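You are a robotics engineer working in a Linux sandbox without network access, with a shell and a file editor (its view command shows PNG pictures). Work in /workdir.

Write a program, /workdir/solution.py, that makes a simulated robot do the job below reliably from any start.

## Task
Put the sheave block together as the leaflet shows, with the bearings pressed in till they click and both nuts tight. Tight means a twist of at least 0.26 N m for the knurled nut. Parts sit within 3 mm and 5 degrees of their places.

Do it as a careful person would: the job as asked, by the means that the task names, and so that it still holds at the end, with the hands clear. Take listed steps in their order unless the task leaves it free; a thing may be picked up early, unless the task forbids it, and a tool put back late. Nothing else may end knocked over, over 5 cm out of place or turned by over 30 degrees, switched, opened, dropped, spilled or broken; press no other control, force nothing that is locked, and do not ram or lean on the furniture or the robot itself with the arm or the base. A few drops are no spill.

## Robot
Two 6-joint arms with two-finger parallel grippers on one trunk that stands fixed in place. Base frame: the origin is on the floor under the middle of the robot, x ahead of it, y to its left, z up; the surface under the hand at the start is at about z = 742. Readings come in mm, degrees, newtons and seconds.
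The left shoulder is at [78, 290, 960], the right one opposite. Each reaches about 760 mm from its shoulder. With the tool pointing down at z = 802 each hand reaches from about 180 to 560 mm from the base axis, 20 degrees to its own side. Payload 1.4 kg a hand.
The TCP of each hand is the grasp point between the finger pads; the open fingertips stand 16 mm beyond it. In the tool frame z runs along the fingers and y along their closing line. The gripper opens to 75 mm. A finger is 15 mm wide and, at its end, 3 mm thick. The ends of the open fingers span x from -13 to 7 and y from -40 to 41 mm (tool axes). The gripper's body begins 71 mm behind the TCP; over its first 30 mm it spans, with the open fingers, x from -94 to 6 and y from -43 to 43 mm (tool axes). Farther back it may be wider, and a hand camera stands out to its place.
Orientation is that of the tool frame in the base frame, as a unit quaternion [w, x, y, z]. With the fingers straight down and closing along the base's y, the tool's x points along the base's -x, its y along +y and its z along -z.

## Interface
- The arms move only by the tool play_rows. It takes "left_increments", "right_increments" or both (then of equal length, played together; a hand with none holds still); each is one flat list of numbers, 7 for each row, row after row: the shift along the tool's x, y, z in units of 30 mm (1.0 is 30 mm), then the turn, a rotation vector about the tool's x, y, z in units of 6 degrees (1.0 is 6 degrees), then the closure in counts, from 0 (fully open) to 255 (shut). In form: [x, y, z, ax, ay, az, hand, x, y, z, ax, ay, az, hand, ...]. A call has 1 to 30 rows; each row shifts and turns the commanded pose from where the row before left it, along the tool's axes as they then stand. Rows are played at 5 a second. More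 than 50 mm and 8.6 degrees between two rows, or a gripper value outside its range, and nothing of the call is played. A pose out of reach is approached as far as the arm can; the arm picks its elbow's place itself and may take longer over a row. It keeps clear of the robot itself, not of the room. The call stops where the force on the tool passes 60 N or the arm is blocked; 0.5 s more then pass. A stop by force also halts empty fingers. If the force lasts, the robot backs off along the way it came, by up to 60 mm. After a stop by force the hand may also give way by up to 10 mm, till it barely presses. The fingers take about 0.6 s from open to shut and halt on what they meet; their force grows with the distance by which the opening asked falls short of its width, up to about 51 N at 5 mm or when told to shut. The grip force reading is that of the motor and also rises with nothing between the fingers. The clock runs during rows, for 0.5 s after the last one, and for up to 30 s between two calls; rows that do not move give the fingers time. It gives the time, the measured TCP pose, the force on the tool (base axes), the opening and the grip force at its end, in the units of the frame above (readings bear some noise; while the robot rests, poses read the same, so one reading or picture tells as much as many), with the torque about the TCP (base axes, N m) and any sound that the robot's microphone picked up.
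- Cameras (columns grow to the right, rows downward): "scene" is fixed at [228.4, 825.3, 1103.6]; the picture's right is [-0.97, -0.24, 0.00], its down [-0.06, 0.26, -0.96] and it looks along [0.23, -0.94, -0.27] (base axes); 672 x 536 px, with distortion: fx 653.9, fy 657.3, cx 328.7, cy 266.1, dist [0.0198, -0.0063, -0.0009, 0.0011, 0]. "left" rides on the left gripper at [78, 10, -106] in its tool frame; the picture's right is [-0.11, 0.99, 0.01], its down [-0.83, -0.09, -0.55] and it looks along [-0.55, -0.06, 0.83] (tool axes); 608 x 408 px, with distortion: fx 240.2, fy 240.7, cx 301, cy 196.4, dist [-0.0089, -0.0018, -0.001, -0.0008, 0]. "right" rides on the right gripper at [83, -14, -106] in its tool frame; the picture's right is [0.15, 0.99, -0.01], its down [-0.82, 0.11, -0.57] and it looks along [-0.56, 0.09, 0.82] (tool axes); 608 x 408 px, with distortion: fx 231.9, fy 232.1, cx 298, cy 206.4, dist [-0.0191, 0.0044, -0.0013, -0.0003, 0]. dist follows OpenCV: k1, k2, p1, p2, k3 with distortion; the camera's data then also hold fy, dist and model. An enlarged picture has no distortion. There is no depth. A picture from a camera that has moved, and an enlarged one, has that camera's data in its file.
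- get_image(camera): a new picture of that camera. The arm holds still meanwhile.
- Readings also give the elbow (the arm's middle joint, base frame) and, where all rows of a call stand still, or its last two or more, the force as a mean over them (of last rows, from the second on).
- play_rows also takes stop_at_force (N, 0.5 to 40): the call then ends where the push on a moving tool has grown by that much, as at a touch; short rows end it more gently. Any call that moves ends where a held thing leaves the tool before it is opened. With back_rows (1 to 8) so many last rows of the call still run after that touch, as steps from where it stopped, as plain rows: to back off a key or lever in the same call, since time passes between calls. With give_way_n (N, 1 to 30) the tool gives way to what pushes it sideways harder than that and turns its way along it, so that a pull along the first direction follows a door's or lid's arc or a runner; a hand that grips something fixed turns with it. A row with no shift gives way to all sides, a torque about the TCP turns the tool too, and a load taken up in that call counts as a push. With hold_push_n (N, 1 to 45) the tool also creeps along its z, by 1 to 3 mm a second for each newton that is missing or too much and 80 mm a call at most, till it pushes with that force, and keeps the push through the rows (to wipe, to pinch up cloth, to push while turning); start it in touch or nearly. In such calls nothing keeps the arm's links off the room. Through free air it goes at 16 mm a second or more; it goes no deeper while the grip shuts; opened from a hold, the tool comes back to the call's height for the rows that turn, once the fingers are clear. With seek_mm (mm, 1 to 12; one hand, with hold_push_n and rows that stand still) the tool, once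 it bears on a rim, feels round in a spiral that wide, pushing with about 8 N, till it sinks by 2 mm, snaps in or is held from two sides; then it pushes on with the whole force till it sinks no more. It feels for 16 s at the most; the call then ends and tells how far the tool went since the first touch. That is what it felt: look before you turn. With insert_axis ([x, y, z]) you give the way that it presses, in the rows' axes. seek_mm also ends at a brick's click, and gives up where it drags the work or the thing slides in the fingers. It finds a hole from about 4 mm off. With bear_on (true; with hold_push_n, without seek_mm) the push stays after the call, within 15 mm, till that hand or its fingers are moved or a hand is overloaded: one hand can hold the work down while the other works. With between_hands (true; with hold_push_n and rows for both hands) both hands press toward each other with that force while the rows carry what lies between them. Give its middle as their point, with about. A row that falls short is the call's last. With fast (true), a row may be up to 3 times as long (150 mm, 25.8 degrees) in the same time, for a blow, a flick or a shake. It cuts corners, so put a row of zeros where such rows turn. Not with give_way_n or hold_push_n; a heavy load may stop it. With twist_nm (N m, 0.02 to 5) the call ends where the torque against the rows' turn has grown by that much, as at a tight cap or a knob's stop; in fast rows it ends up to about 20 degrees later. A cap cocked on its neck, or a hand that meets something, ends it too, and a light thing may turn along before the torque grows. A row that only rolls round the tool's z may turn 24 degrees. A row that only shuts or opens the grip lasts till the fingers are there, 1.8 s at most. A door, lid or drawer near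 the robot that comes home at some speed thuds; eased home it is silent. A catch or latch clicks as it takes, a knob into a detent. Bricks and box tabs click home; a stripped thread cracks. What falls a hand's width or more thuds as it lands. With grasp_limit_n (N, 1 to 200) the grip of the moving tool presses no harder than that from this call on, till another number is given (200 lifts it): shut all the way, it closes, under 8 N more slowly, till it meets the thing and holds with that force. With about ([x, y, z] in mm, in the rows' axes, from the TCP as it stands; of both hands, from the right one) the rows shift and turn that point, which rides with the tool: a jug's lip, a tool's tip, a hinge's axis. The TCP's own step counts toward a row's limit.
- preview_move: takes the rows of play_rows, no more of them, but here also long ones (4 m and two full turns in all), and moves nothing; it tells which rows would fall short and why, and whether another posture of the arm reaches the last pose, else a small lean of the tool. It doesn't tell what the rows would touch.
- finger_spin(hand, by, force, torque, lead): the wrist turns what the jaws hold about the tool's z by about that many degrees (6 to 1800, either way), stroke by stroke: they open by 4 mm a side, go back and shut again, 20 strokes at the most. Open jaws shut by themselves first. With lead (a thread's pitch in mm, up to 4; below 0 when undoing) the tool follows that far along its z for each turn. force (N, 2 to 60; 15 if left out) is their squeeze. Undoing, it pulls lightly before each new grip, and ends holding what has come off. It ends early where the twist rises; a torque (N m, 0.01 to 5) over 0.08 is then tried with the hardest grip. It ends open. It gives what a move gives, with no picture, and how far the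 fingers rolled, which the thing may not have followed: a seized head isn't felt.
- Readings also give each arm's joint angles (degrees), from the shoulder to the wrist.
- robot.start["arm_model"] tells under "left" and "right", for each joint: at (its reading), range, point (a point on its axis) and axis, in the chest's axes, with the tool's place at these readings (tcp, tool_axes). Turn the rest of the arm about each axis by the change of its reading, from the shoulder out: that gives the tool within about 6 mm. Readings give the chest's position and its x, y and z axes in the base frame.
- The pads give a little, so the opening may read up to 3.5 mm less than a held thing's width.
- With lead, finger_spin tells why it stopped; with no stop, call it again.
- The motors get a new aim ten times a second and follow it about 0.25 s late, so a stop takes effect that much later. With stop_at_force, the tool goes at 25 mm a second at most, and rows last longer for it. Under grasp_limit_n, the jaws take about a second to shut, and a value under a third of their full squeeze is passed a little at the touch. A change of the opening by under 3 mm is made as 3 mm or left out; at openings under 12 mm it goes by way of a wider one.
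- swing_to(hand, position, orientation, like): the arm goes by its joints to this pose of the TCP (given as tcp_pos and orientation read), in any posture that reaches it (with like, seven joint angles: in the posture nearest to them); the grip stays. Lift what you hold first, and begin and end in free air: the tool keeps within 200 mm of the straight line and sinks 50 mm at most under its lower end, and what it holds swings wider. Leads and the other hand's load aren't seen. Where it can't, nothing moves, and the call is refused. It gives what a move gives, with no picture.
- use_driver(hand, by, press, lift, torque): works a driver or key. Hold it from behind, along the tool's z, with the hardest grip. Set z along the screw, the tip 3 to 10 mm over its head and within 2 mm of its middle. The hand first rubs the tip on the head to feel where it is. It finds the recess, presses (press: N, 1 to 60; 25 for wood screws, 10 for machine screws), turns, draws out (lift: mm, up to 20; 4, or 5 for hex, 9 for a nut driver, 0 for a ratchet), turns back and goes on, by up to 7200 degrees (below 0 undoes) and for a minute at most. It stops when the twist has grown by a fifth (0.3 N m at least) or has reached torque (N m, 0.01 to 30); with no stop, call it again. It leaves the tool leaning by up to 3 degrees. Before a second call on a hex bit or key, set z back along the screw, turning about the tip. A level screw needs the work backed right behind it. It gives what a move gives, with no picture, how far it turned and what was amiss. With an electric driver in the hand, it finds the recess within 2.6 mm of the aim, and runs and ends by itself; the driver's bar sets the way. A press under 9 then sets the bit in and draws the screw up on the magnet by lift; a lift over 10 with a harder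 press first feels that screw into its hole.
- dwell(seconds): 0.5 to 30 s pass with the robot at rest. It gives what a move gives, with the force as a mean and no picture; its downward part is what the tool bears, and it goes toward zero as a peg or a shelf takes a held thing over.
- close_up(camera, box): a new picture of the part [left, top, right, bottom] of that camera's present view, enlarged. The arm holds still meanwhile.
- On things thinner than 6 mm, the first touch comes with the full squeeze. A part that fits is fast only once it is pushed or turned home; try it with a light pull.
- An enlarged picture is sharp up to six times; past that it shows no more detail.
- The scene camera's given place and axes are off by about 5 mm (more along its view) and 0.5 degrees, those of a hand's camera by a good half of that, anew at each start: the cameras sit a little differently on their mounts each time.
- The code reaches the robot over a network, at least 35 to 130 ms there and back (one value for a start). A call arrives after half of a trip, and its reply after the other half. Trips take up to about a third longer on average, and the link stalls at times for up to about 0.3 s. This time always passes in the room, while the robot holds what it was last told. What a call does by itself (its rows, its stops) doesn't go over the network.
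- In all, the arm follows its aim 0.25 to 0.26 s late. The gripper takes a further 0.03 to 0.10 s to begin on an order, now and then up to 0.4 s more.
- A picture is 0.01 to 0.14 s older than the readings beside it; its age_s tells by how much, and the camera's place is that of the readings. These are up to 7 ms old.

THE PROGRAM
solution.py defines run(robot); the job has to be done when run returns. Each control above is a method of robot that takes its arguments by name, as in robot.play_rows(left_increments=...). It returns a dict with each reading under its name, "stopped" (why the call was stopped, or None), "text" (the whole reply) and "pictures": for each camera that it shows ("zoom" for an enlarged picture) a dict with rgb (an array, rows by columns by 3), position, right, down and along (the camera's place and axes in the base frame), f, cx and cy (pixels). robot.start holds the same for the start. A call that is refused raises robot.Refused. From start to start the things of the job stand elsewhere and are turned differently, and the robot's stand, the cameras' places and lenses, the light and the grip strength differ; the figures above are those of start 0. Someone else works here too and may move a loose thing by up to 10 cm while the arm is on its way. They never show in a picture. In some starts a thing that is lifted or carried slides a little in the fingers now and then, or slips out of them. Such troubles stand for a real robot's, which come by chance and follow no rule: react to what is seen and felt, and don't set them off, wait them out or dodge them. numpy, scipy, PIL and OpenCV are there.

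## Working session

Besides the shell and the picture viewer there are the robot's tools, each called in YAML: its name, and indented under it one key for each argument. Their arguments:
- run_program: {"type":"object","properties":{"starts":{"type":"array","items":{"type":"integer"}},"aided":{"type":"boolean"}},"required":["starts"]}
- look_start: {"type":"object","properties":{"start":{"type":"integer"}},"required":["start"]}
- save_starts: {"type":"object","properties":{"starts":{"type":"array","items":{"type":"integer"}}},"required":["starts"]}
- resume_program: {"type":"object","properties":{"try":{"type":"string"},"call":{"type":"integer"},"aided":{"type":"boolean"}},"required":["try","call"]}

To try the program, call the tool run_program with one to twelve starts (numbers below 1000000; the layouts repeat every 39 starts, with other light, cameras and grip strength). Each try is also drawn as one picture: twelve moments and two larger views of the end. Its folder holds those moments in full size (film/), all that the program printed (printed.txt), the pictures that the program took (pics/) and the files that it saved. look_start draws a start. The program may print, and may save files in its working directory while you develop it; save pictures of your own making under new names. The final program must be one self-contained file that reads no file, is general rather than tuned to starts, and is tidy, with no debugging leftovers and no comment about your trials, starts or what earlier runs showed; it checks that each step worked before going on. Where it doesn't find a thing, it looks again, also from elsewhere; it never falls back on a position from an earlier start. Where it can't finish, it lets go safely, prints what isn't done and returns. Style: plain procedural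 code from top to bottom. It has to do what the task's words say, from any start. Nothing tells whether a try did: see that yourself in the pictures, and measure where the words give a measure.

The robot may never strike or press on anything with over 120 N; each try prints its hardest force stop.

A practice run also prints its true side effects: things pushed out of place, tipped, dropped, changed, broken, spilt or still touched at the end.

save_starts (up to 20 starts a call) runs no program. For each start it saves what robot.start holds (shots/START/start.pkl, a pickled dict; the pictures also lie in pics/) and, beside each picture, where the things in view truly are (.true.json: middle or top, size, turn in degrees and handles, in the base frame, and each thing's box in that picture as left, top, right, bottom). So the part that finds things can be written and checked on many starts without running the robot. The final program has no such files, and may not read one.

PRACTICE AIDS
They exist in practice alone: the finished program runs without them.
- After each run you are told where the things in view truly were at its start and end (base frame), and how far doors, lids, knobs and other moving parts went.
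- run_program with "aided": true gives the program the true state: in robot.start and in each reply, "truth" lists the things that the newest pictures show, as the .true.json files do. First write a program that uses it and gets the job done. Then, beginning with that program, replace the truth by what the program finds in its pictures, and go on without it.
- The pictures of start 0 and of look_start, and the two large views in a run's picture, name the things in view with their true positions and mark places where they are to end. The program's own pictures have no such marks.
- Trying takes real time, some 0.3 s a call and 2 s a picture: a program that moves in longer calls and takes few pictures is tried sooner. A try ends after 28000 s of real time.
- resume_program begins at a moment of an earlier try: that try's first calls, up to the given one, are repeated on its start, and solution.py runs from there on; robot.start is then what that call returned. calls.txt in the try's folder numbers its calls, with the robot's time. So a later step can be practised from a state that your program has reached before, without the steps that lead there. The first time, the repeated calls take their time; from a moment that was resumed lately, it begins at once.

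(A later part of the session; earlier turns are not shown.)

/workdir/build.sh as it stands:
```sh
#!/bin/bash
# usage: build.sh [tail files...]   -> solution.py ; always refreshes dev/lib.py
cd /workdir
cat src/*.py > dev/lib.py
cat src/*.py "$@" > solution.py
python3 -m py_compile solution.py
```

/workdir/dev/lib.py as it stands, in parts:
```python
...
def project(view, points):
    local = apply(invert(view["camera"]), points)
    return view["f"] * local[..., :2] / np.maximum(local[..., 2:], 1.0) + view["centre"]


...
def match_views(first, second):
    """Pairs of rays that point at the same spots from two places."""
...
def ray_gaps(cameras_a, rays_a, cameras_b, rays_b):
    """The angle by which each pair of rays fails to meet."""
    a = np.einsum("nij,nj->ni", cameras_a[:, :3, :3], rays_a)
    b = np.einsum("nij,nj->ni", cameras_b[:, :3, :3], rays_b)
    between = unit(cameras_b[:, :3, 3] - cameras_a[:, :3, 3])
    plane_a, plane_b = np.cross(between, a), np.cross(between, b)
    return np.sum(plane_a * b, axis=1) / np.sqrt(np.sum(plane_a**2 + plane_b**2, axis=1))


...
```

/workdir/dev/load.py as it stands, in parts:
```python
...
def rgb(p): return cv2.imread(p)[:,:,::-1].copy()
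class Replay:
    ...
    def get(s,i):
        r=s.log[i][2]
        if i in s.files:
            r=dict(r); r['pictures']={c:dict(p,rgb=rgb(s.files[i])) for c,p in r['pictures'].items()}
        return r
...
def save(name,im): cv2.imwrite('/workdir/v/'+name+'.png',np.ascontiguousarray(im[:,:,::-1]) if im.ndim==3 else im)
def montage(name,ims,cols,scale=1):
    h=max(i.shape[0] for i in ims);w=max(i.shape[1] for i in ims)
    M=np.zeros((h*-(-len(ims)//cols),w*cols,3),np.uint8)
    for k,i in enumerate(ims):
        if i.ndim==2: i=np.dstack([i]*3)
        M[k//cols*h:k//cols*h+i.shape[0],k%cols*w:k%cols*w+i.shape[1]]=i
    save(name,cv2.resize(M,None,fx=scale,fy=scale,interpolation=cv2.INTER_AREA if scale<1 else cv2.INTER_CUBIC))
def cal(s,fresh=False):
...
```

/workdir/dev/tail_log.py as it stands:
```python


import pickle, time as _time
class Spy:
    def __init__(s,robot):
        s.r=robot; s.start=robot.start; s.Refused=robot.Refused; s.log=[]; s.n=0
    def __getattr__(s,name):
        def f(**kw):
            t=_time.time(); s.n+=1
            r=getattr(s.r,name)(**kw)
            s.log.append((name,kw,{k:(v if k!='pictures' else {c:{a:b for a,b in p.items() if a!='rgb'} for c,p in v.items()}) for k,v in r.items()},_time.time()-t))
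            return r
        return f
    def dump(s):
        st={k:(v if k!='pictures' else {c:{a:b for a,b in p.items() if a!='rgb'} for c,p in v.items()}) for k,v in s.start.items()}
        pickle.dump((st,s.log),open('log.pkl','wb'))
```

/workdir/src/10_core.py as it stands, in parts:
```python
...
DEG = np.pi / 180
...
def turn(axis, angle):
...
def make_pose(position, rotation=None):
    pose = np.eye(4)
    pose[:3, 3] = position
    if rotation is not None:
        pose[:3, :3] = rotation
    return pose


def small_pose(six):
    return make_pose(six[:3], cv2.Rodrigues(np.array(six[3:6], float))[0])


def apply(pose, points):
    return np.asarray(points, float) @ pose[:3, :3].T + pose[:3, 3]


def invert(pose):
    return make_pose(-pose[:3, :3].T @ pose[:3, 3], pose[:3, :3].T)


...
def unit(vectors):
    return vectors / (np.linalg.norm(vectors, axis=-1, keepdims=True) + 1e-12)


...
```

View /workdir/v/parts.png

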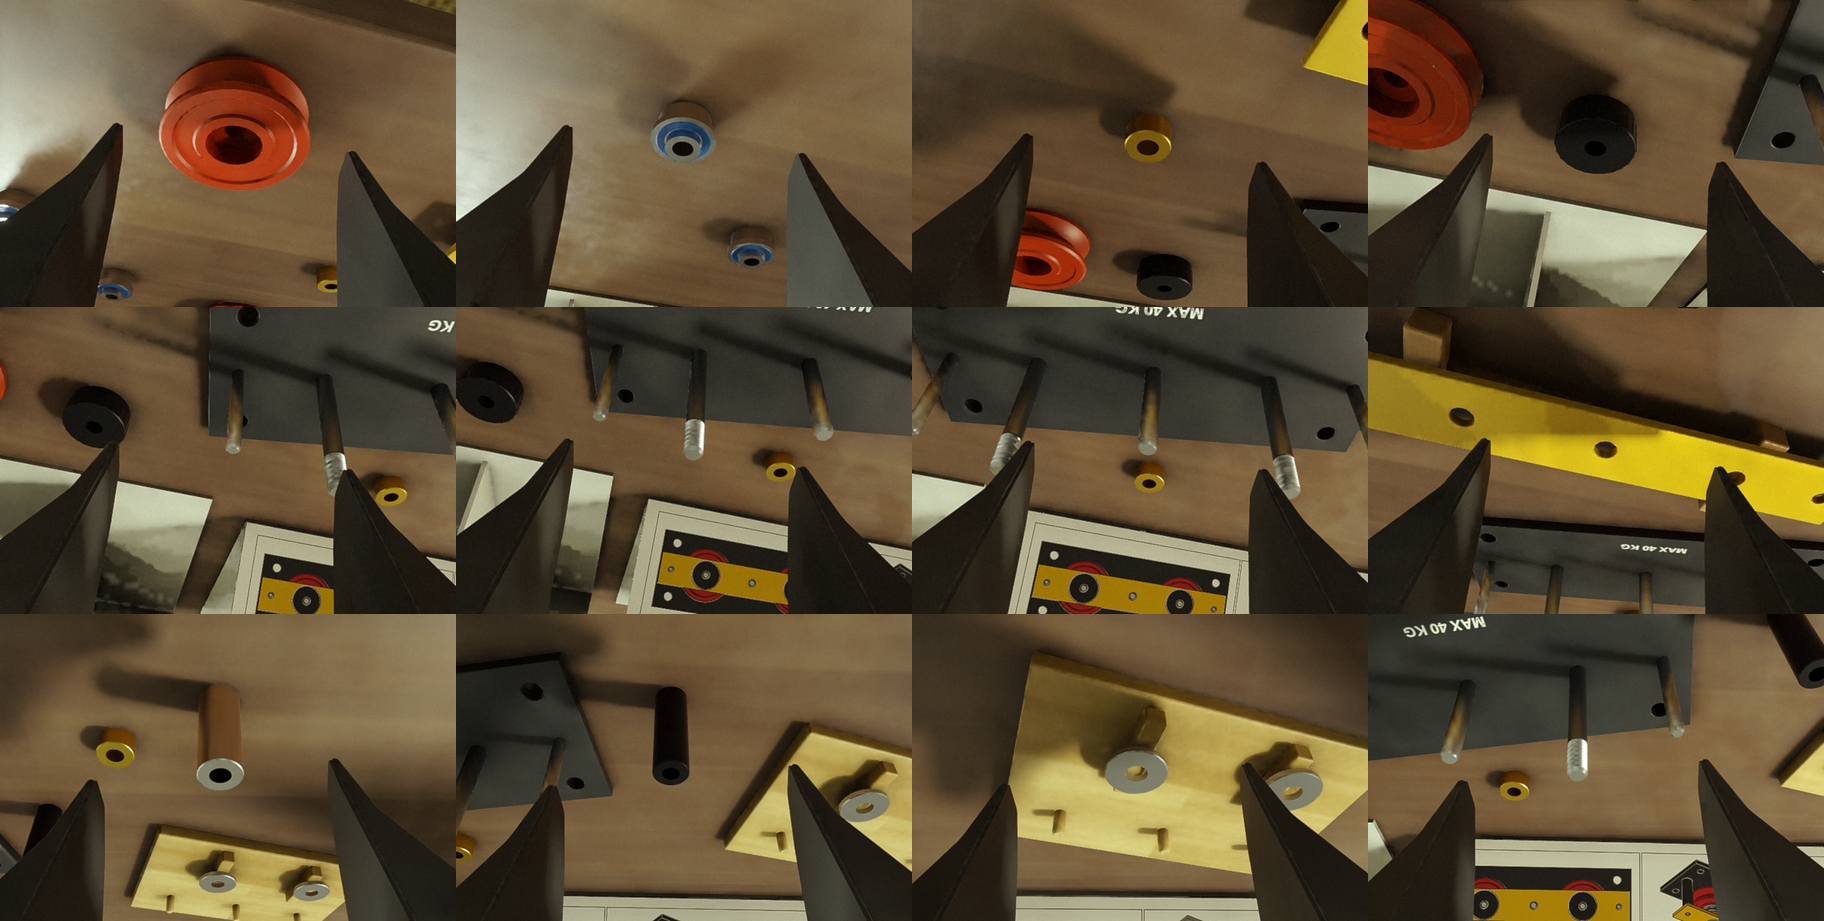

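```bash
cd /workdir && cat > src/15_parts.py <<'EOF'
# ---------------------------------------------------------------- the parts
# Posts on the wall plate: place along the plate, radius, height of the top.
AXLES = [(-55.0, 4.0, 72.5), (55.0, 4.0, 72.5)]
MIDDLE_POST = [(0.0, 4.0, 57.0)]
END_POSTS = [(-94.0, 3.0, 57.0), (94.0, 3.0, 57.0)]
POSTS = AXLES + MIDDLE_POST + END_POSTS
PLATE_THICKNESS = 6.0

# A shape stands on z = 0. Drums: x, y, radius, bottom, top. Rings (holes and marks): x, y,
# radius, z. Slabs: half length, half width, bottom, top.
SHAPES = {
    "plate": {"slabs": [(108, 42, 0, PLATE_THICKNESS)],
              "drums": [(x, 0, r, PLATE_THICKNESS, top) for x, r, top in POSTS],
              "rings": [(x, y, 4.5, PLATE_THICKNESS) for x in (-92, 92) for y in (-31, 31)]},
    "cover": {"slabs": [(106, 17, 0, 4)], "rings": [(x, 0, r + 0.5, 4) for x, r, _ in POSTS]},
    "spacer": {"drums": [(0, 0, 9, 0, 10)], "rings": [(0, 0, 4.3, 10)]},
    "sheave": {"drums": [(0, 0, 29, 0, 2.5), (0, 0, 29, 15.5, 18)], "rings": [(0, 0, 11, 18)],
               "cores": [(0, 0, 24, 0, 18)]},
    "bearing": {"drums": [(0, 0, 11, 0, 10), (0, 0, 13, 10, 12), (0, 0, 7, 12, 16)],
                "rings": [(0, 0, 4.3, 16)]},
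    "pillar": {"drums": [(0, 0, 9, 0, 45)], "rings": [(0, 0, 4.3, 45)]},
    "roller": {"drums": [(0, 0, 7, 0, 45)], "rings": [(0, 0, 3.3, 45)]},
    "washer": {"drums": [(0, 0, 12, 0, 3)], "rings": [(0, 0, 4.3, 3)]},
    "nut": {"drums": [(0, 0, 16, 0, 14)], "rings": [(0, 0, 4.3, 14)]},
}


EOF
cat > src/30_edges.py <<'EOF'
# ---------------------------------------------------------------- fitting shapes to edges
def line_samples(start, end, spacing):
    start, end = np.array(start, float), np.array(end, float)
    count = int(np.linalg.norm(end - start) / spacing)
    points = start + (np.arange(count)[:, None] + 0.5) / max(count, 1) * (end - start)
    return np.c_[points, np.tile(unit(end - start), (count, 1))]


def ring_samples(x, y, radius, z, spacing):
    angles = np.linspace(0, 2 * np.pi, max(10, int(2 * np.pi * radius / spacing)), endpoint=False)
    c, s = np.cos(angles), np.sin(angles)
    return np.c_[x + radius * c, y + radius * s, z + 0 * c, -s, c, 0 * c]


def shape_edges(shape, eye, spacing):
    """Points on a shape's edges and outlines as seen from `eye`, each with the edge's direction."""
    samples = [ring_samples(*ring, spacing) for ring in shape.get("rings", [])]
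    samples += [line_samples(*ends, spacing) for ends in shape.get("lines", [])]
    for x, y, radius, bottom, top in shape.get("drums", []):
        samples += [ring_samples(x, y, radius, z, spacing) for z in (bottom, top)]
        toward = np.arctan2(eye[1] - y, eye[0] - x)
        spread = np.arccos(min(1.0, radius / (np.hypot(eye[0] - x, eye[1] - y) + 1e-9)))
        for angle in (toward - spread, toward + spread):
            side = x + radius * np.cos(angle), y + radius * np.sin(angle)
            samples.append(line_samples((*side, bottom), (*side, top), spacing))
    for x, y, bottom, top in shape.get("slabs", []):
        corners = [(x, y), (-x, y), (-x, -y), (x, -y)]
        samples += [line_samples((*corners[k - 1], z), (*corners[k], z), 2 * spacing)
                    for k in range(4) for z in (bottom, top)]
    return np.vstack(samples)


def hidden_by(thing, starts, ends, margin):
    """Whether each straight line passes through the thing, grown by `margin`."""
    local, shape = invert(thing["pose"]), thing["shape"]
    starts = apply(local, starts)
    rays = apply(local, ends) - starts + 1e-9

    def within(axis, low, high):
        limits = (np.array([[low - margin], [high + margin]]) - starts[:, axis]) / rays[:, axis]
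        return np.sort(limits, axis=0)

    spans = [[within(0, -x, x), within(1, -y, y), within(2, bottom, top)]
             for x, y, bottom, top in shape.get("slabs", [])]
    square = np.sum(rays[:, :2] ** 2, axis=1)
    for x, y, radius, bottom, top in shape.get("drums", []) + shape.get("cores", []):
        offset = starts[:, :2] - (x, y)
        nearest = -np.sum(offset * rays[:, :2], axis=1) / square
        depth = nearest**2 - (np.sum(offset**2, axis=1) - (radius + margin) ** 2) / square
        spans.append([nearest + np.outer([-1, 1], np.sqrt(np.maximum(depth, 0))), within(2, bottom, top)])
    hidden = np.zeros(len(starts), bool)
    for span in map(np.array, spans):
        hidden |= np.maximum(span[:, 0].max(axis=0), 0) < np.minimum(span[:, 1].min(axis=0), 1)
    return hidden


def in_picture(view, pixels, border=4):
    height, width = view["free"].shape
    x, y = np.moveaxis(np.round(pixels).astype(int), -1, 0)
    inside = (x >= border) & (y >= border) & (x < width - border) & (y < height - border)
    return inside & (view["free"][y.clip(0, height - 1), x.clip(0, width - 1)] > 0)


def seen_edges(view, thing, pose, others):
    """The thing's visible edges at this pose: pixels, normals, and how they move with the pose."""
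    eye, axes = view["camera"][:3, 3], view["camera"][:3, :3]
    spacing = 4 * np.linalg.norm(eye - pose[:3, 3]) / view["f"]
    samples = shape_edges(thing["shape"], apply(invert(pose), eye), spacing)
    points = apply(pose, samples[:, :3])
    shown = in_picture(view, project(view, points)) & ((points - eye) @ axes[:, 2] > 20)
    shown &= ~hidden_by(dict(thing, pose=pose), points, eye, -0.1)
    for other in others:
        if other is not thing:
            shown &= ~hidden_by(other, points, eye, 0.8)
    points, along = points[shown], samples[shown, 3:] @ pose[:3, :3].T
    local = (points - eye) @ axes
    flow = axes.T[:2] - (local[:, :2] / local[:, 2:])[:, :, None] * axes[:, 2]
    flow *= (view["f"] / local[:, 2])[:, None, None]
    normals = unit(np.einsum("nij,nj->ni", flow, along))[:, ::-1] * (1, -1)
    flow = np.concatenate([flow, np.cross((points - pose[:3, 3])[:, None], flow)], axis=2)
    return project(view, points), normals, flow @ np.kron(np.eye(2), pose[:3, :3])


def edge_field(rgb, blur, faint=0.012):
    """Edges as complex numbers: twice the angle of their normal, and a size of up to 1."""
    smooth = cv2.GaussianBlur(np.log(rgb.astype(np.float32) + 25), (0, 0), blur)
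    gradient = (cv2.Sobel(smooth, -1, 1, 0) + 1j * cv2.Sobel(smooth, -1, 0, 1)) * (blur / 8)
    return np.mean(gradient**2, axis=2) / (np.mean(np.abs(gradient) ** 2, axis=2) + faint**2)


def search_pose(views, thing, others, changes, grain):
    """The best of these small changes of the thing's pose, which lie about `grain` mm apart."""
    scores = np.zeros(len(changes))
    for view in views:
        pixels, normals, flow = seen_edges(view, thing, thing["pose"], others)
        keep = slice(None, None, 1 + len(pixels) // 300)
        scale = view["f"] / np.linalg.norm(view["camera"][:3, 3] - thing["pose"][:3, 3])
        field = edge_field(view["rgb"], max(1.0, 0.35 * grain * scale)) * view["free"]
        field = np.pad(field[1:-1, 1:-1], 1)
        x, y = np.moveaxis(pixels[keep, :, None] + 0.5 + flow[keep] @ changes.T, 1, 0).astype(int)
        found = field[y.clip(0, field.shape[0] - 1), x.clip(0, field.shape[1] - 1)]
        scores += np.real((normals[keep] @ (1, -1j)) ** 2 @ found)
    return thing["pose"] @ small_pose(changes[np.argmax(scores)])


def grid(*spans):
    """All combinations of values; each span is (reach, step), or 0 for no change."""
    axes = [np.arange(-int(s[0] / s[1]), int(s[0] / s[1]) + 1) * s[1] if s else [0.0] for s in spans]
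    return np.stack(np.meshgrid(*axes, indexing="ij"), axis=-1).reshape(-1, len(spans))


def nearest_edges(view, pixels, normals, reach):
    """How far along each normal the picture has an edge, and how clear it is, from 0 to 1."""
    if "smooth" not in view:
        view["smooth"] = cv2.GaussianBlur(view["rgb"].astype(np.float32), (0, 0), 0.7)
    steps = np.arange(-int(2 * reach) - 2, int(2 * reach) + 3)
    spots = pixels[:, None] + steps[:, None] * normals[:, None]
    sideways = (normals[:, ::-1] * (1, -1))[:, None]
    strips = [cv2.remap(view["smooth"], (spots + side * sideways).astype(np.float32), None,
                        cv2.INTER_LINEAR, borderMode=cv2.BORDER_REPLICATE) for side in (-1.5, 0, 1.5)]
    mean = sum(strips) / 3
    across = np.linalg.norm(mean[:, 2:] - mean[:, :-2], axis=2) / 2
    along = np.linalg.norm(strips[2] - strips[0], axis=2)[:, 2:-2] / 3
    left, peak, right = across[:, :-2], across[:, 1:-1], across[:, 2:]
    faint = 0.025 * (mean[:, 2:-2].mean(axis=2) + 25)
    clear = peak**2 / (peak**2 + 4 * along**2 + faint**2) * (peak >= left) * (peak > right)
    offsets = steps[2:-2] + np.clip(0.5 * (right - left) / (2 * peak - left - right + 1e-6), -1, 1)
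    best = np.arange(len(pixels)), np.argmax(clear * peak**0.3 * np.exp(-0.5 * (offsets / reach) ** 2), 1)
    return offsets[best], clear[best]


def refine_pose(views, thing, others, pose, spread, reaches=(3, 2, 1.5, 1, 1)):
    """Fits the pose to the edges, within about `spread` of the one that the thing is thought to have.

    Gives the pose, the share of its edges that were found, and the inverse of its covariance.
    """
    trust, share = np.diag(np.asarray(spread, float) ** -2), 0.0
    certainty = trust
    for reach in reaches:
        offsets, clear, slopes = np.zeros(0), np.zeros(0), np.zeros((0, 6))
        for view in views:
            pixels, normals, flow = seen_edges(view, thing, pose, others)
            if len(pixels):
                found = nearest_edges(view, pixels, normals, reach)
                offsets, clear = np.r_[offsets, found[0]], np.r_[clear, found[1]]
                slopes = np.vstack([slopes, np.einsum("ni,nij->nj", normals, flow)])
        gone = invert(thing["pose"]) @ pose
        gone, step = np.r_[gone[:3, 3], cv2.Rodrigues(gone[:3, :3])[0].ravel()], np.zeros(6)
        for _ in range(4):
            fit = clear / (1 + ((offsets - slopes @ step) / reach) ** 2) ** 2
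            certainty = (slopes.T * fit) @ slopes / EDGE_NOISE**2 + trust
            step = np.linalg.solve(certainty, (slopes.T * fit) @ offsets / EDGE_NOISE**2 - trust @ gone)
        pose = pose @ small_pose(step)
        share = np.sum(clear * (np.abs(offsets - slopes @ step) < 1.3)) / max(len(clear), 25)
    return pose, share, certainty


EOF
sed -i 's/^CAMERA_STRAY.*/&\nEDGE_NOISE = 2.0                            # pixels; generous, as neighbours err alike/' src/10_core.py
./build.sh dev/tail_log.py dev/tail_survey.py
cat >> dev/load.py <<'EOF'
KIND={'pulley wall plate':'plate','cover plate':'cover','brass spacer':'spacer','pulley sheave':'sheave','flanged bearing':'bearing','steel pillar':'pillar','keeper roller':'roller','thick washer':'washer','knurled nut':'nut'}
def truth_things(R):
    out={}
    for r in [R.start]+[l[2] for l in R.log]:
        for t in r.get('truth') or []:
            if t['name'] in KIND:
                k=KIND[t['name']]; out.setdefault((k,tuple(t['centre'])),dict(kind=k,shape=SHAPES[k],pose=make_pose(t['centre'][:2]+[t['foot_top_z'][0]],turn('z',t['yaw']*DEG*(k in('plate','cover'))))))
    return list(out.values())
def overlay(view,thing,pose,others,z=2,crop=None):
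    px,n,_=seen_edges(view,thing,pose,others)
    im=cv2.resize(view['rgb'],None,fx=z,fy=z,interpolation=cv2.INTER_CUBIC)
    if len(px):
        o,c=nearest_edges(view,px,n,1)
        for p,oo,cc in zip(px,o,c): cv2.circle(im,tuple(np.int32(((p+.5)*z-.5)*16)),12,(0,255,0) if cc>.4 and abs(oo)<1.3 else (255,0,255),-1,cv2.LINE_AA,4)
    if crop and len(px):
        c=(px.min(0)+px.max(0))/2*z; im=cv2.getRectSubPix(im,(crop,crop),tuple(map(float,np.round(c))))
    return im
EOF
cat > dev/t15.py <<'EOF'
from load import *
import time
ims=[]
for s in (0,10,29):
    job,V=cal(s); T=truth_things(job['robot']); plate=[t for t in T if t['kind']=='plate'][0]
    for k,v in enumerate([v for v in V if v['tag']=='plate']):
        t=time.time()
        p=search_pose([v],plate,T,grid((8,1),(8,1),0,0,0,(1.5*DEG,.5*DEG)),1)
        p,sh,H=refine_pose([v],plate,T,p,[5,5,2,.2*DEG,.2*DEG,2*DEG])
        d=invert(plate['pose'])@p
        print(s,d[:3,3],cv2.Rodrigues(d[:3,:3])[0].ravel()/DEG,round(sh,2),np.sqrt(np.diag(np.linalg.inv(H)))[:3],round(time.time()-t,2))
        if k in(1,5) and s<20: ims.append(overlay(v,plate,p,T,1.5))
montage('a',ims,2)
EOF
cd dev && python3 t15.py
```

```text
0 [ 1.95 -7.44 -2.21] [-0.04  0.06  1.51] 0.55 [0.15 0.2  0.4 ] 0.09
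0 [ 3.12 -6.99 -3.25] [-0.07 -0.14 -0.4 ] 0.38 [0.1  0.15 0.33] 0.06
0 [ 3.07 -5.46 -2.98] [-0.1   0.04 -0.11] 0.58 [0.2  0.13 0.58] 0.05
0 [ 3.82 -7.98 -2.83] [-0.13  0.07  0.58] 0.55 [0.14 0.16 0.31] 0.07
0 [ 2.52 -5.13 -3.53] [-0.15 -0.1   0.14] 0.6 [0.32 0.33 0.42] 0.07
0 [ 2.09 -7.61 -2.34] [ 0.02  0.   -1.23] 0.49 [0.11 0.18 0.39] 0.06
0 [ 1.82 -6.07 -2.86] [-0.18  0.03  0.43] 0.64 [0.22 0.12 0.73] 0.05
0 [ 3.41 -5.7  -3.06] [-0.03  0.05  1.09] 0.47 [0.09 0.13 0.3 ] 0.06
0 [ 5.05 -5.97 -2.84] [-0.09 -0.16 -0.41] 0.47 [0.12 0.16 0.28] 0.07
0 [ 1.63 -3.06 -5.58] [-0.22  0.03  0.16] 0.64 [0.26 0.38 0.4 ] 0.07
10 [ 4.27 -6.56  0.1 ] [-0.03 -0.04 -0.96] 0.28 [0.18 0.28 0.59] 0.06
10 [ 8.25 -6.87 -0.44] [-0.01  0.03 -1.2 ] 0.23 [0.12 0.24 0.42] 0.06
10 [ 5.44 -7.56 -0.39] [-0.03 -0.01  1.43] 0.25 [0.34 0.21 1.05] 0.05
10 [ 3.92 -8.15  0.26] [-0.04  0.02 -0.23] 0.27 [0.11 0.19 0.4 ] 0.06
10 [ 5.33 -7.03  0.48] [-0.   -0.05 -1.76] 0.25 [0.63 0.79 0.69] 0.07
10 [ 5.7  -8.46  0.55] [ 0.   -0.02  1.  ] 0.31 [0.12 0.31 0.55] 0.07
10 [ 8.43 -4.93  0.32] [-0.01  0.02 -0.5 ] 0.25 [0.27 0.27 1.14] 0.05
10 [ 0.73 -8.13  0.01] [-0.01 -0.06  0.38] 0.26 [0.1  0.19 0.41] 0.06
10 [ 7.23 -5.29 -0.68] [-0.07  0.05  1.05] 0.31 [0.11 0.17 0.37] 0.06
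10 [ 3.78 -1.41  0.72] [0.01 0.02 2.04] 0.36 [0.35 0.87 0.68] 0.07
29 [ 8.36 -5.2  -0.17] [ 0.01 -0.    0.05] 0.44 [0.2  0.28 0.38] 0.06
29 [ 5.47 -8.3  -0.01] [-0.02  0.02 -0.53] 0.39 [0.22 0.37 0.5 ] 0.05
29 [ 7.02 -3.16 -1.48] [-0.06 -0.01 -0.26] 0.56 [0.35 0.22 0.7 ] 0.05
29 [ 6.84 -8.01 -0.44] [-0.04  0.05  0.11] 0.37 [0.19 0.27 0.39] 0.06
29 [ 7.66 -3.53 -1.03] [-0.05  0.05  0.98] 0.42 [0.7  0.84 0.62] 0.06
29 [ 7.58 -2.4  -0.41] [-0.05  0.06 -0.98] 0.38 [0.1  0.24 0.42] 0.06
29 [ 9.59 -2.8   0.17] [ 0.01 -0.01 -0.76] 0.56 [0.21 0.17 1.  ] 0.05
29 [ 5.12 -7.5   1.54] [ 0.02  0.06 -0.63] 0.42 [0.11 0.2  0.36] 0.06
29 [ 5.89 -6.54  0.66] [ 0.03 -0.02 -1.46] 0.28 [0.13 0.2  0.35] 0.06
29 [ 6.78  4.18 -0.69] [-0.05  0.1  -0.35] 0.38 [0.34 0.83 0.56] 0.06
```

View /workdir/v/a.png

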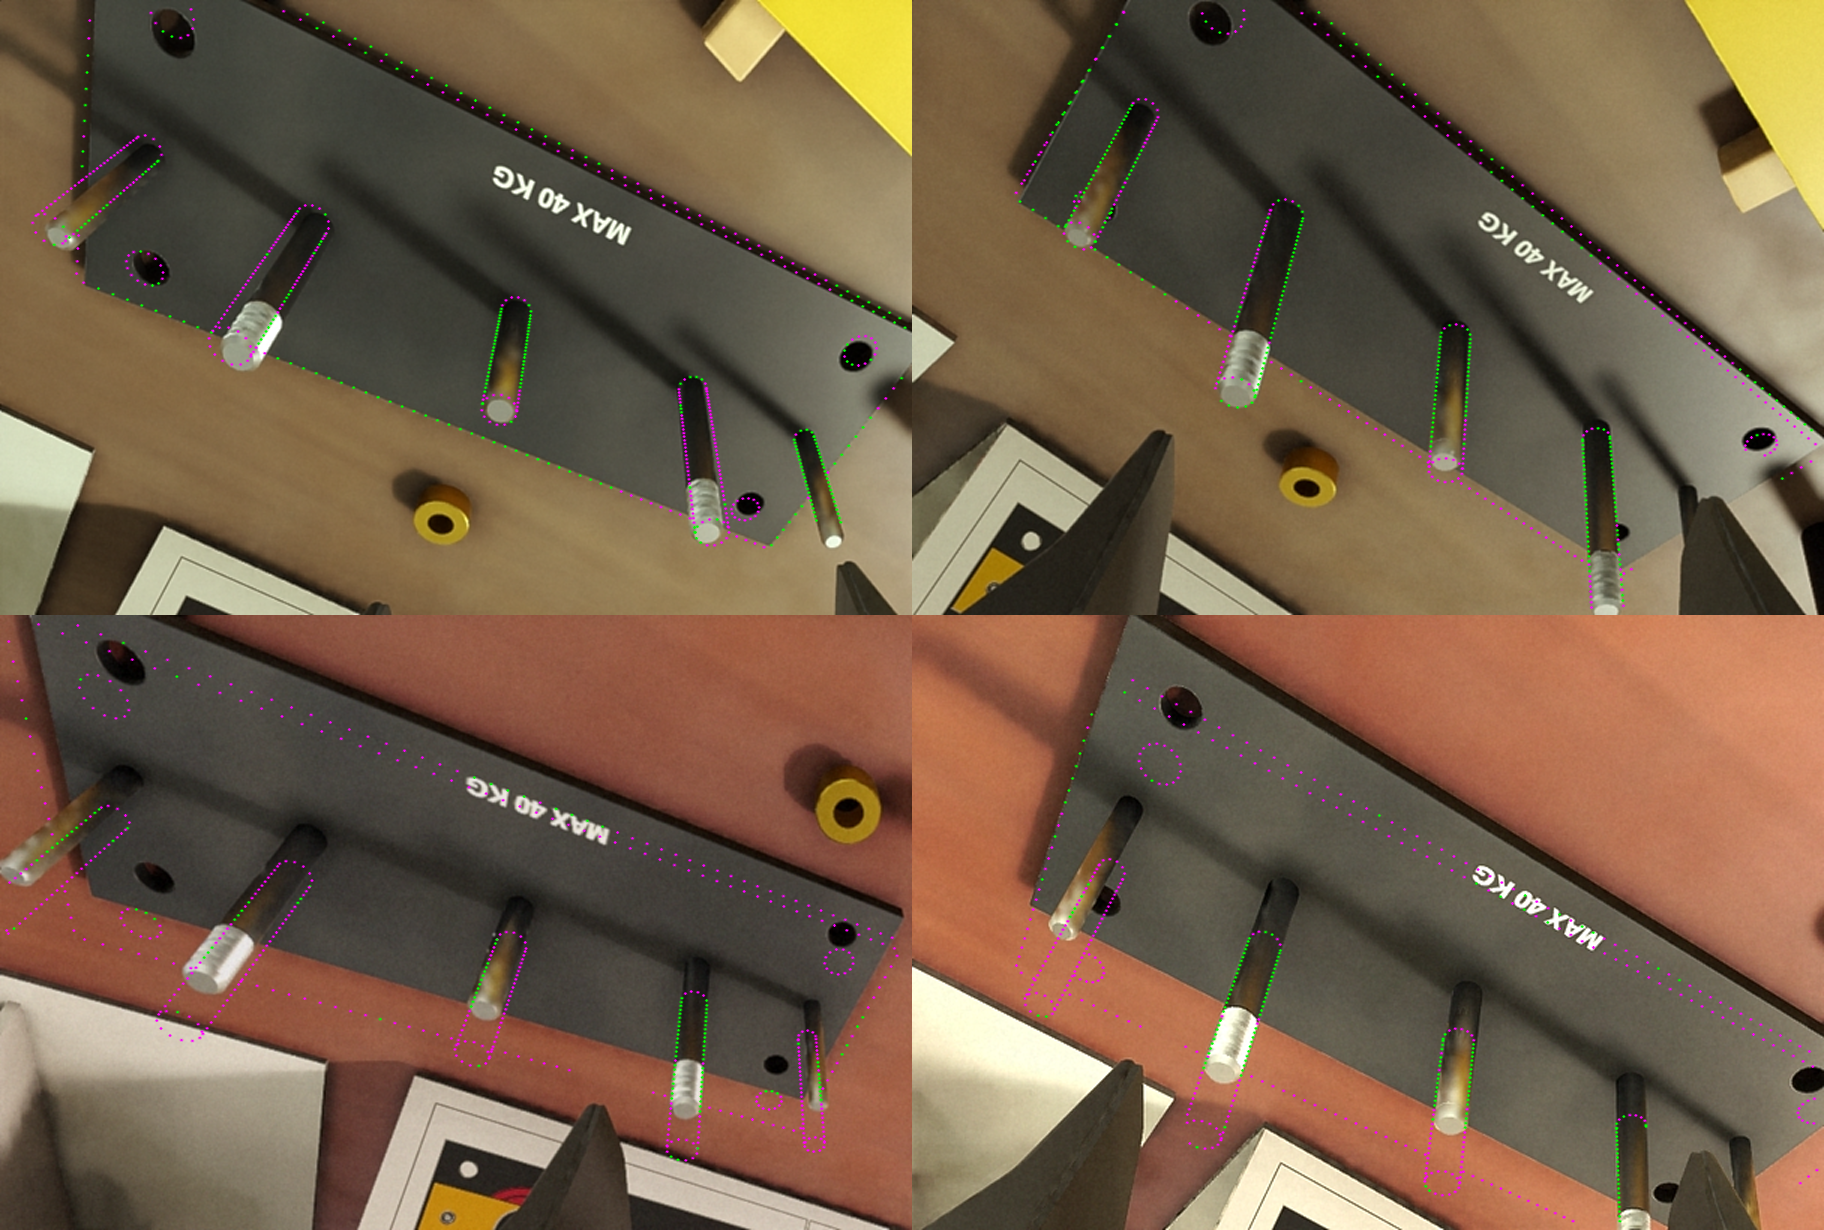

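```bash
cd /workdir/dev && cat > t15.py <<'EOF'
from load import *
import time
ims=[]
for s in (0,10):
    job,V=cal(s); T=truth_things(job['robot']); print(len(T),[t['pose'][:3,3] for t in T if t['kind']=='plate'])
    plate=[t for t in T if t['kind']=='plate'][0]
    for k,v in enumerate([v for v in V if v['tag']=='plate']):
        t=time.time()
        p=search_pose([v],plate,T,grid((30,2),(30,2),0,0,0,(2*DEG,1*DEG)),2)
        p,sh,H=refine_pose([v],plate,T,p,[50,50,20,.2*DEG,.2*DEG,2*DEG],(6,4,3,2,1.5,1,1))
        d=invert(plate['pose'])@p
        print(s,p[:3,3]-plate['pose'][:3,3],cv2.Rodrigues(d[:3,:3])[0].ravel()/DEG,round(sh,2),np.sqrt(np.diag(np.linalg.inv(H)))[:3],round(time.time()-t,2))
    v=[v for v in V if v['tag']=='high'][0]; im=v['rgb'].copy()
    for t in T:
        for p in seen_edges(v,t,t['pose'],T)[0]: im[int(p[1]+.5),int(p[0]+.5)]=(0,255,0)
    ims.append(im)
montage('a',ims,2,1.5)
EOF
python3 t15.py
```

```text
16 [array([467.,  -6., 742.])]
0 [-4.66 -4.43 -7.66] [-0.04  0.04  0.15] 0.62 [0.15 0.19 0.37] 0.14
0 [-5.13 -3.   -5.57] [-0.2   0.02  0.23] 0.5 [0.09 0.13 0.29] 0.09
0 [-5.25 -3.65 -3.64] [-0.15  0.02 -0.07] 0.6 [0.2  0.12 0.57] 0.07
0 [-5.57 -5.38 -6.08] [-0.04 -0.01  0.  ] 0.59 [0.16 0.18 0.32] 0.08
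0 [-3.24 -5.11 -5.75] [-0.34 -0.23  0.06] 0.7 [0.34 0.37 0.44] 0.09
0 [-6.28 -2.6  -6.4 ] [-0.16 -0.06  0.13] 0.56 [0.1  0.19 0.33] 0.09
0 [-5.94 -1.83 -5.23] [-0.15 -0.01  0.3 ] 0.65 [0.29 0.12 0.65] 0.07
0 [-5.28 -3.15 -5.48] [-0.13  0.07  0.32] 0.55 [0.09 0.12 0.26] 0.09
0 [-3.04 -3.21 -6.24] [ 0.03 -0.04  0.07] 0.62 [0.11 0.17 0.29] 0.09
0 [-1.17 -0.87 -7.53] [0.03 0.01 0.08] 0.63 [0.27 0.41 0.43] 0.09
17 [array([543., -27., 739.])]
10 [-13.69 -10.18  -4.71] [ 0.05  0.04 -0.76] 0.45 [0.15 0.24 0.54] 0.09
10 [-18.89 -13.3   -3.15] [-0.06 -0.05 -1.49] 0.35 [0.1  0.21 0.32] 0.08
10 [-11.86  -8.99  -3.99] [-0.02 -0.05 -1.11] 0.57 [0.24 0.17 0.79] 0.06
10 [-14.86 -11.01  -8.21] [-0.02  0.03 -0.01] 0.47 [0.17 0.19 0.37] 0.08
10 [-11.5  -10.29 -10.22] [-0.07 -0.03 -1.26] 0.57 [0.42 0.48 0.46] 0.09
10 [-11.02  -7.61 -16.21] [-0.06  0.08 -1.18] 0.69 [0.12 0.22 0.36] 0.09
10 [-11.92  -8.32 -13.64] [-0.05  0.05 -1.04] 0.63 [0.18 0.13 0.63] 0.07
10 [-18.7   -4.06  -1.45] [-0.06 -0.06 -0.1 ] 0.42 [0.1  0.19 0.39] 0.08
10 [-14.51 -10.92  -6.73] [-0.01  0.06 -0.6 ] 0.39 [0.09 0.17 0.33] 0.09
10 [ -6.9   -6.72 -15.13] [-0.28  0.27 -1.05] 0.74 [0.27 0.54 0.45] 0.09
```

View /workdir/v/a.png

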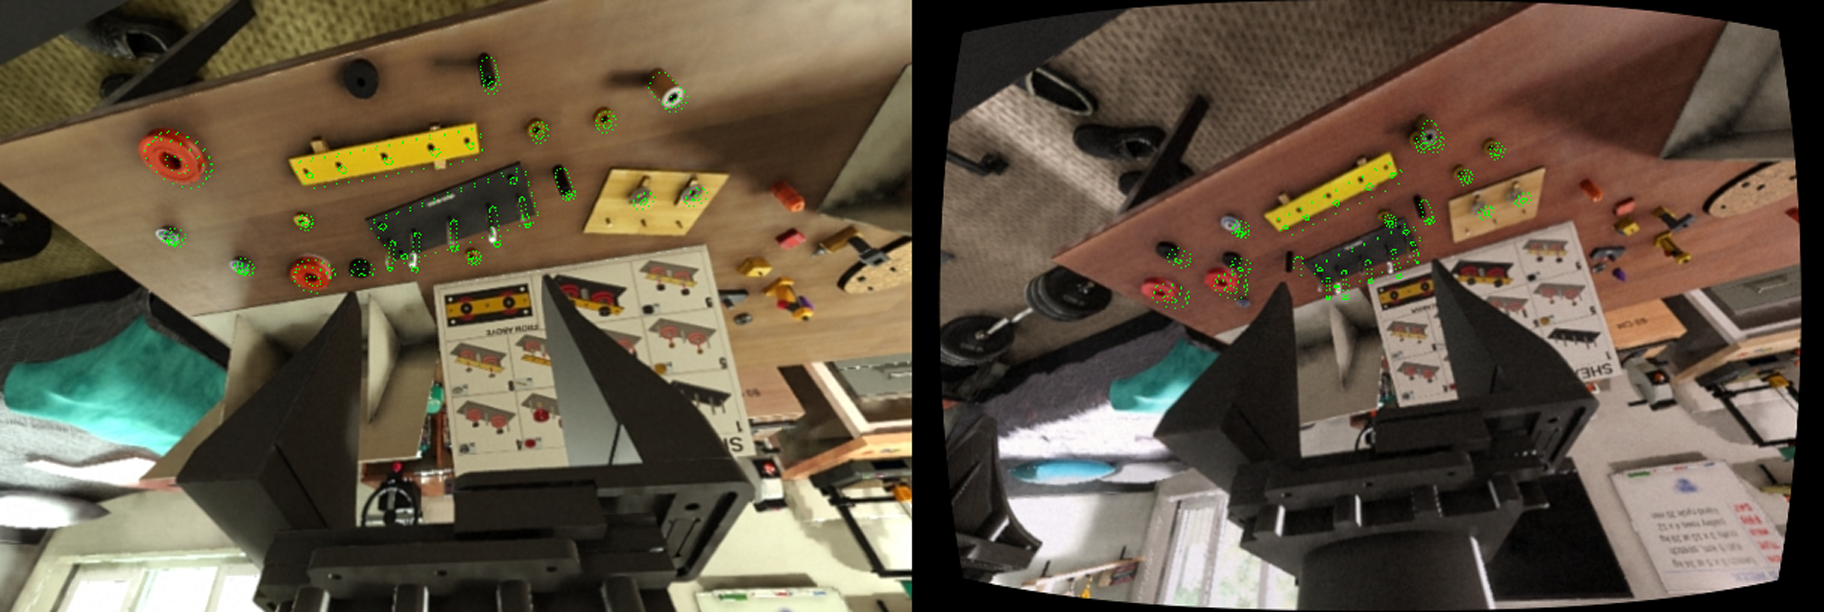

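```bash
cd /workdir/dev && cat > t16.py <<'EOF'
from load import *
for s in (0,3,4,10,20,29):
    job,V=cal(s); T=truth_things(job['robot']); st=job['robot'].start
    W=[v for v in V if v['wide']]; P=[]
    for i,f in enumerate(W):
        for g in W[:i]:
            m=match_views(f,g)
            if not m: continue
            a,b=m[0]@f['camera'][:3,:3].T,m[1]@g['camera'][:3,:3].T; d=g['camera'][:3,3]-f['camera'][:3,3]
            n=np.cross(a,b); t=np.sum(np.cross(d,b)*n,1)/np.sum(n*n,1)
            ok=(np.linalg.norm(n,axis=1)>.2)&(abs(unit(n)@d)<1.5)&(t>0)&(t<800)
            P.append((f['camera'][:3,3]+a*t[:,None])[ok])
    P=np.vstack(P); np.save('cloud%d.npy'%s,P)
    z0=[t for t in T if t['kind']=='plate'][0]['pose'][2,3]
    Q=P[abs(P[:,2]-z0)<40]; A=np.c_[np.ones(len(Q)),Q[:,0]-450,Q[:,1]]
    A2,B2=[],[]
    for t in T:
        if t['kind'] not in('sheave','spacer','bearing','washer'): continue
        vs=[v for v in V if v['tag']=='tile' and in_picture(v,project(v,t['pose'][:3,3]),30) and np.linalg.norm(v['camera'][:3,3]-t['pose'][:3,3])<520]
        if len({id(v['q']) for v in vs})<3: continue
        p=search_pose(vs,t,[],grid((24,2),(24,2),(24,2),0,0,0),2)
        p,sh,H=refine_pose(vs,t,[],p,[50,50,50,1e-4,1e-4,1e-4])
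        if sh>.55: A2.append(t['pose'][:3,3]);B2.append(p[:3,3])
    A2,B2=np.array(A2),np.array(B2); o=np.array([0,0,960])
    r=least_squares(lambda x:(apply(small_pose(x),A2-o)+o-B2).ravel(),np.zeros(6),loss='cauchy')
    print(s,len(P),len(A2),'shift',r.x[:3],'rot',r.x[3:]/DEG,'res',np.median(abs(r.fun)).round(2),st['chest position'],np.round(st['chest axes'],4)[0])
EOF
python3 t16.py
```

```text
0 3018 3 shift [-12.96   0.44 -16.98] rot [-0.4  -2.04 -0.18] res 0.09 [0.1, 0.1, 960.1] [ 1. -0.  0.]
3 1579 1 shift [-1.09  0.02  0.69] rot [1.23 1.06 1.86] res 0.0 [0.0, 0.1, 959.8] [1. 0. 0.]
4 2040 2 shift [-10.27   1.67   1.87] rot [-0.06  1.12 -0.36] res 0.06 [0.0, -0.0, 960.1] [1. 0. 0.]
10 2592 5 shift [-4.35  0.8   6.28] rot [-0.1   1.94 -1.1 ] res 0.5 [-0.2, -0.1, 960.1] [1. 0. 0.]
20 1357 2 shift [-9.63 14.94 -0.95] rot [-1.68  0.4  -2.12] res 0.2 [-0.1, -0.1, 960.1] [1. 0. 0.]
29 2103 1 shift [ 1.49 -1.07 -0.9 ] rot [-0.01  0.71 -0.86] res 0.0 [0.0, 0.0, 960.1] [ 1. -0.  0.]
```

```bash
cd /workdir/dev && cat > t17.py <<'EOF'
from load import *
ims=[]
for s in (0,10):
    job,V=cal(s); T=truth_things(job['robot']); st=job['robot'].start
    for t in T:
        vs=[v for v in V if v['tag']=='tile' and in_picture(v,project(v,t['pose'][:3,3]),30) and np.linalg.norm(v['camera'][:3,3]-t['pose'][:3,3])<620]
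        p=search_pose(vs,t,[],grid((24,2),(24,2),(24,2),0,0,0),2)
        p,sh,H=refine_pose(vs,t,[],p,[50,50,50,1e-4,1e-4,.05])
        print(s,t['kind'],t['pose'][:3,3],len({id(v['q']) for v in vs}),round(sh,2),p[:3,3]-t['pose'][:3,3])
        if t['kind'] in('sheave','bearing') and s==0: ims+=([overlay(v,t,p,[],2,220) for v in vs]+[np.zeros((9,9,3),np.uint8)]*8)[:8]
montage('a',ims,8)
EOF
python3 t17.py
```

```text
0 plate [467.  -6. 742.] 4 0.65 [-3.91 -2.84 -6.2 ]
0 cover [352. -48. 754.] 4 0.79 [-5.08 -2.71 -3.12]
0 pillar [366. 241. 742.] 4 0.72 [-4.38 -2.8  -3.54]
0 spacer [543.   3. 742.] 4 0.79 [-4.03 -2.84 -6.38]
0 spacer [378. 120. 742.] 5 0.71 [-4.27 -2.47 -4.18]
0 sheave [ 282. -273.  742.] 1 0.69 [ -2.56 -13.98 -11.6 ]
0 roller [299.  81. 742.] 4 0.8 [-4.55 -2.31 -2.58]
0 washer [515. 295. 758.] 3 0.71 [-3.79 -2.85 -6.07]
0 spacer [ 405. -195.  742.] 5 0.71 [-4.74 -2.79 -3.36]
0 spacer [389. 190. 742.] 5 0.71 [-5.21 -2.22 -4.22]
0 sheave [ 499. -243.  742.] 4 0.65 [-6.45 -2.39 -1.72]
0 roller [441. 140. 742.] 5 0.76 [-4.16 -2.95 -4.99]
0 washer [500. 233. 758.] 4 0.71 [-4.76 -2.4  -5.75]
0 bearing [ 370. -381.  742.] 2 0.79 [-7.47 -1.74  1.59]
0 nut [ 516. -169.  742.] 4 0.8 [-7.1  -2.11 -2.51]
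0 bearing [ 449. -333.  742.] 3 0.67 [-6.78 -1.66 -0.92]
10 plate [543. -27. 739.] 4 0.64 [-10.32 -10.41 -13.18]
10 cover [394. -24. 751.] 4 0.81 [-11.36  -6.89  -8.66]
10 pillar [353. 131. 739.] 5 0.68 [-9.   -5.65 -7.42]
10 spacer [417. 217. 739.] 4 0.67 [-8.01 -8.19 -7.87]
10 spacer [469.  42. 739.] 5 0.7 [-10.21  -8.27 -10.98]
10 sheave [ 457. -426.  739.] 3 0.64 [-21.17  -7.9   -5.63]
10 roller [ 485. -148.  739.] 5 0.74 [-15.12  -9.11  -8.26]
10 washer [509. 255. 755.] 4 0.7 [ -7.88 -10.08  -9.47]
10 spacer [367. 119. 739.] 5 0.59 [-9.02 -6.28 -8.45]
10 spacer [440. 172. 739.] 5 0.73 [ -8.42  -7.35 -10.02]
10 sheave [ 485. -302.  739.] 3 0.65 [-19.03  -9.45  -6.23]
10 roller [463. 103. 739.] 5 0.77 [ -8.64  -8.5  -10.3 ]
10 washer [510. 197. 755.] 4 0.66 [-8.93 -9.56 -9.55]
10 bearing [ 382. -190.  739.] 5 0.61 [-16.06  -7.35  -5.79]
10 nut [ 450. -249.  739.] 4 0.73 [-17.09  -7.96  -7.02]
10 bearing [ 565. -319.  739.] 3 0.65 [-18.89  -9.46  -9.39]
10 nut [ 388. -327.  739.] 4 0.77 [-18.63  -7.44  -5.75]
```

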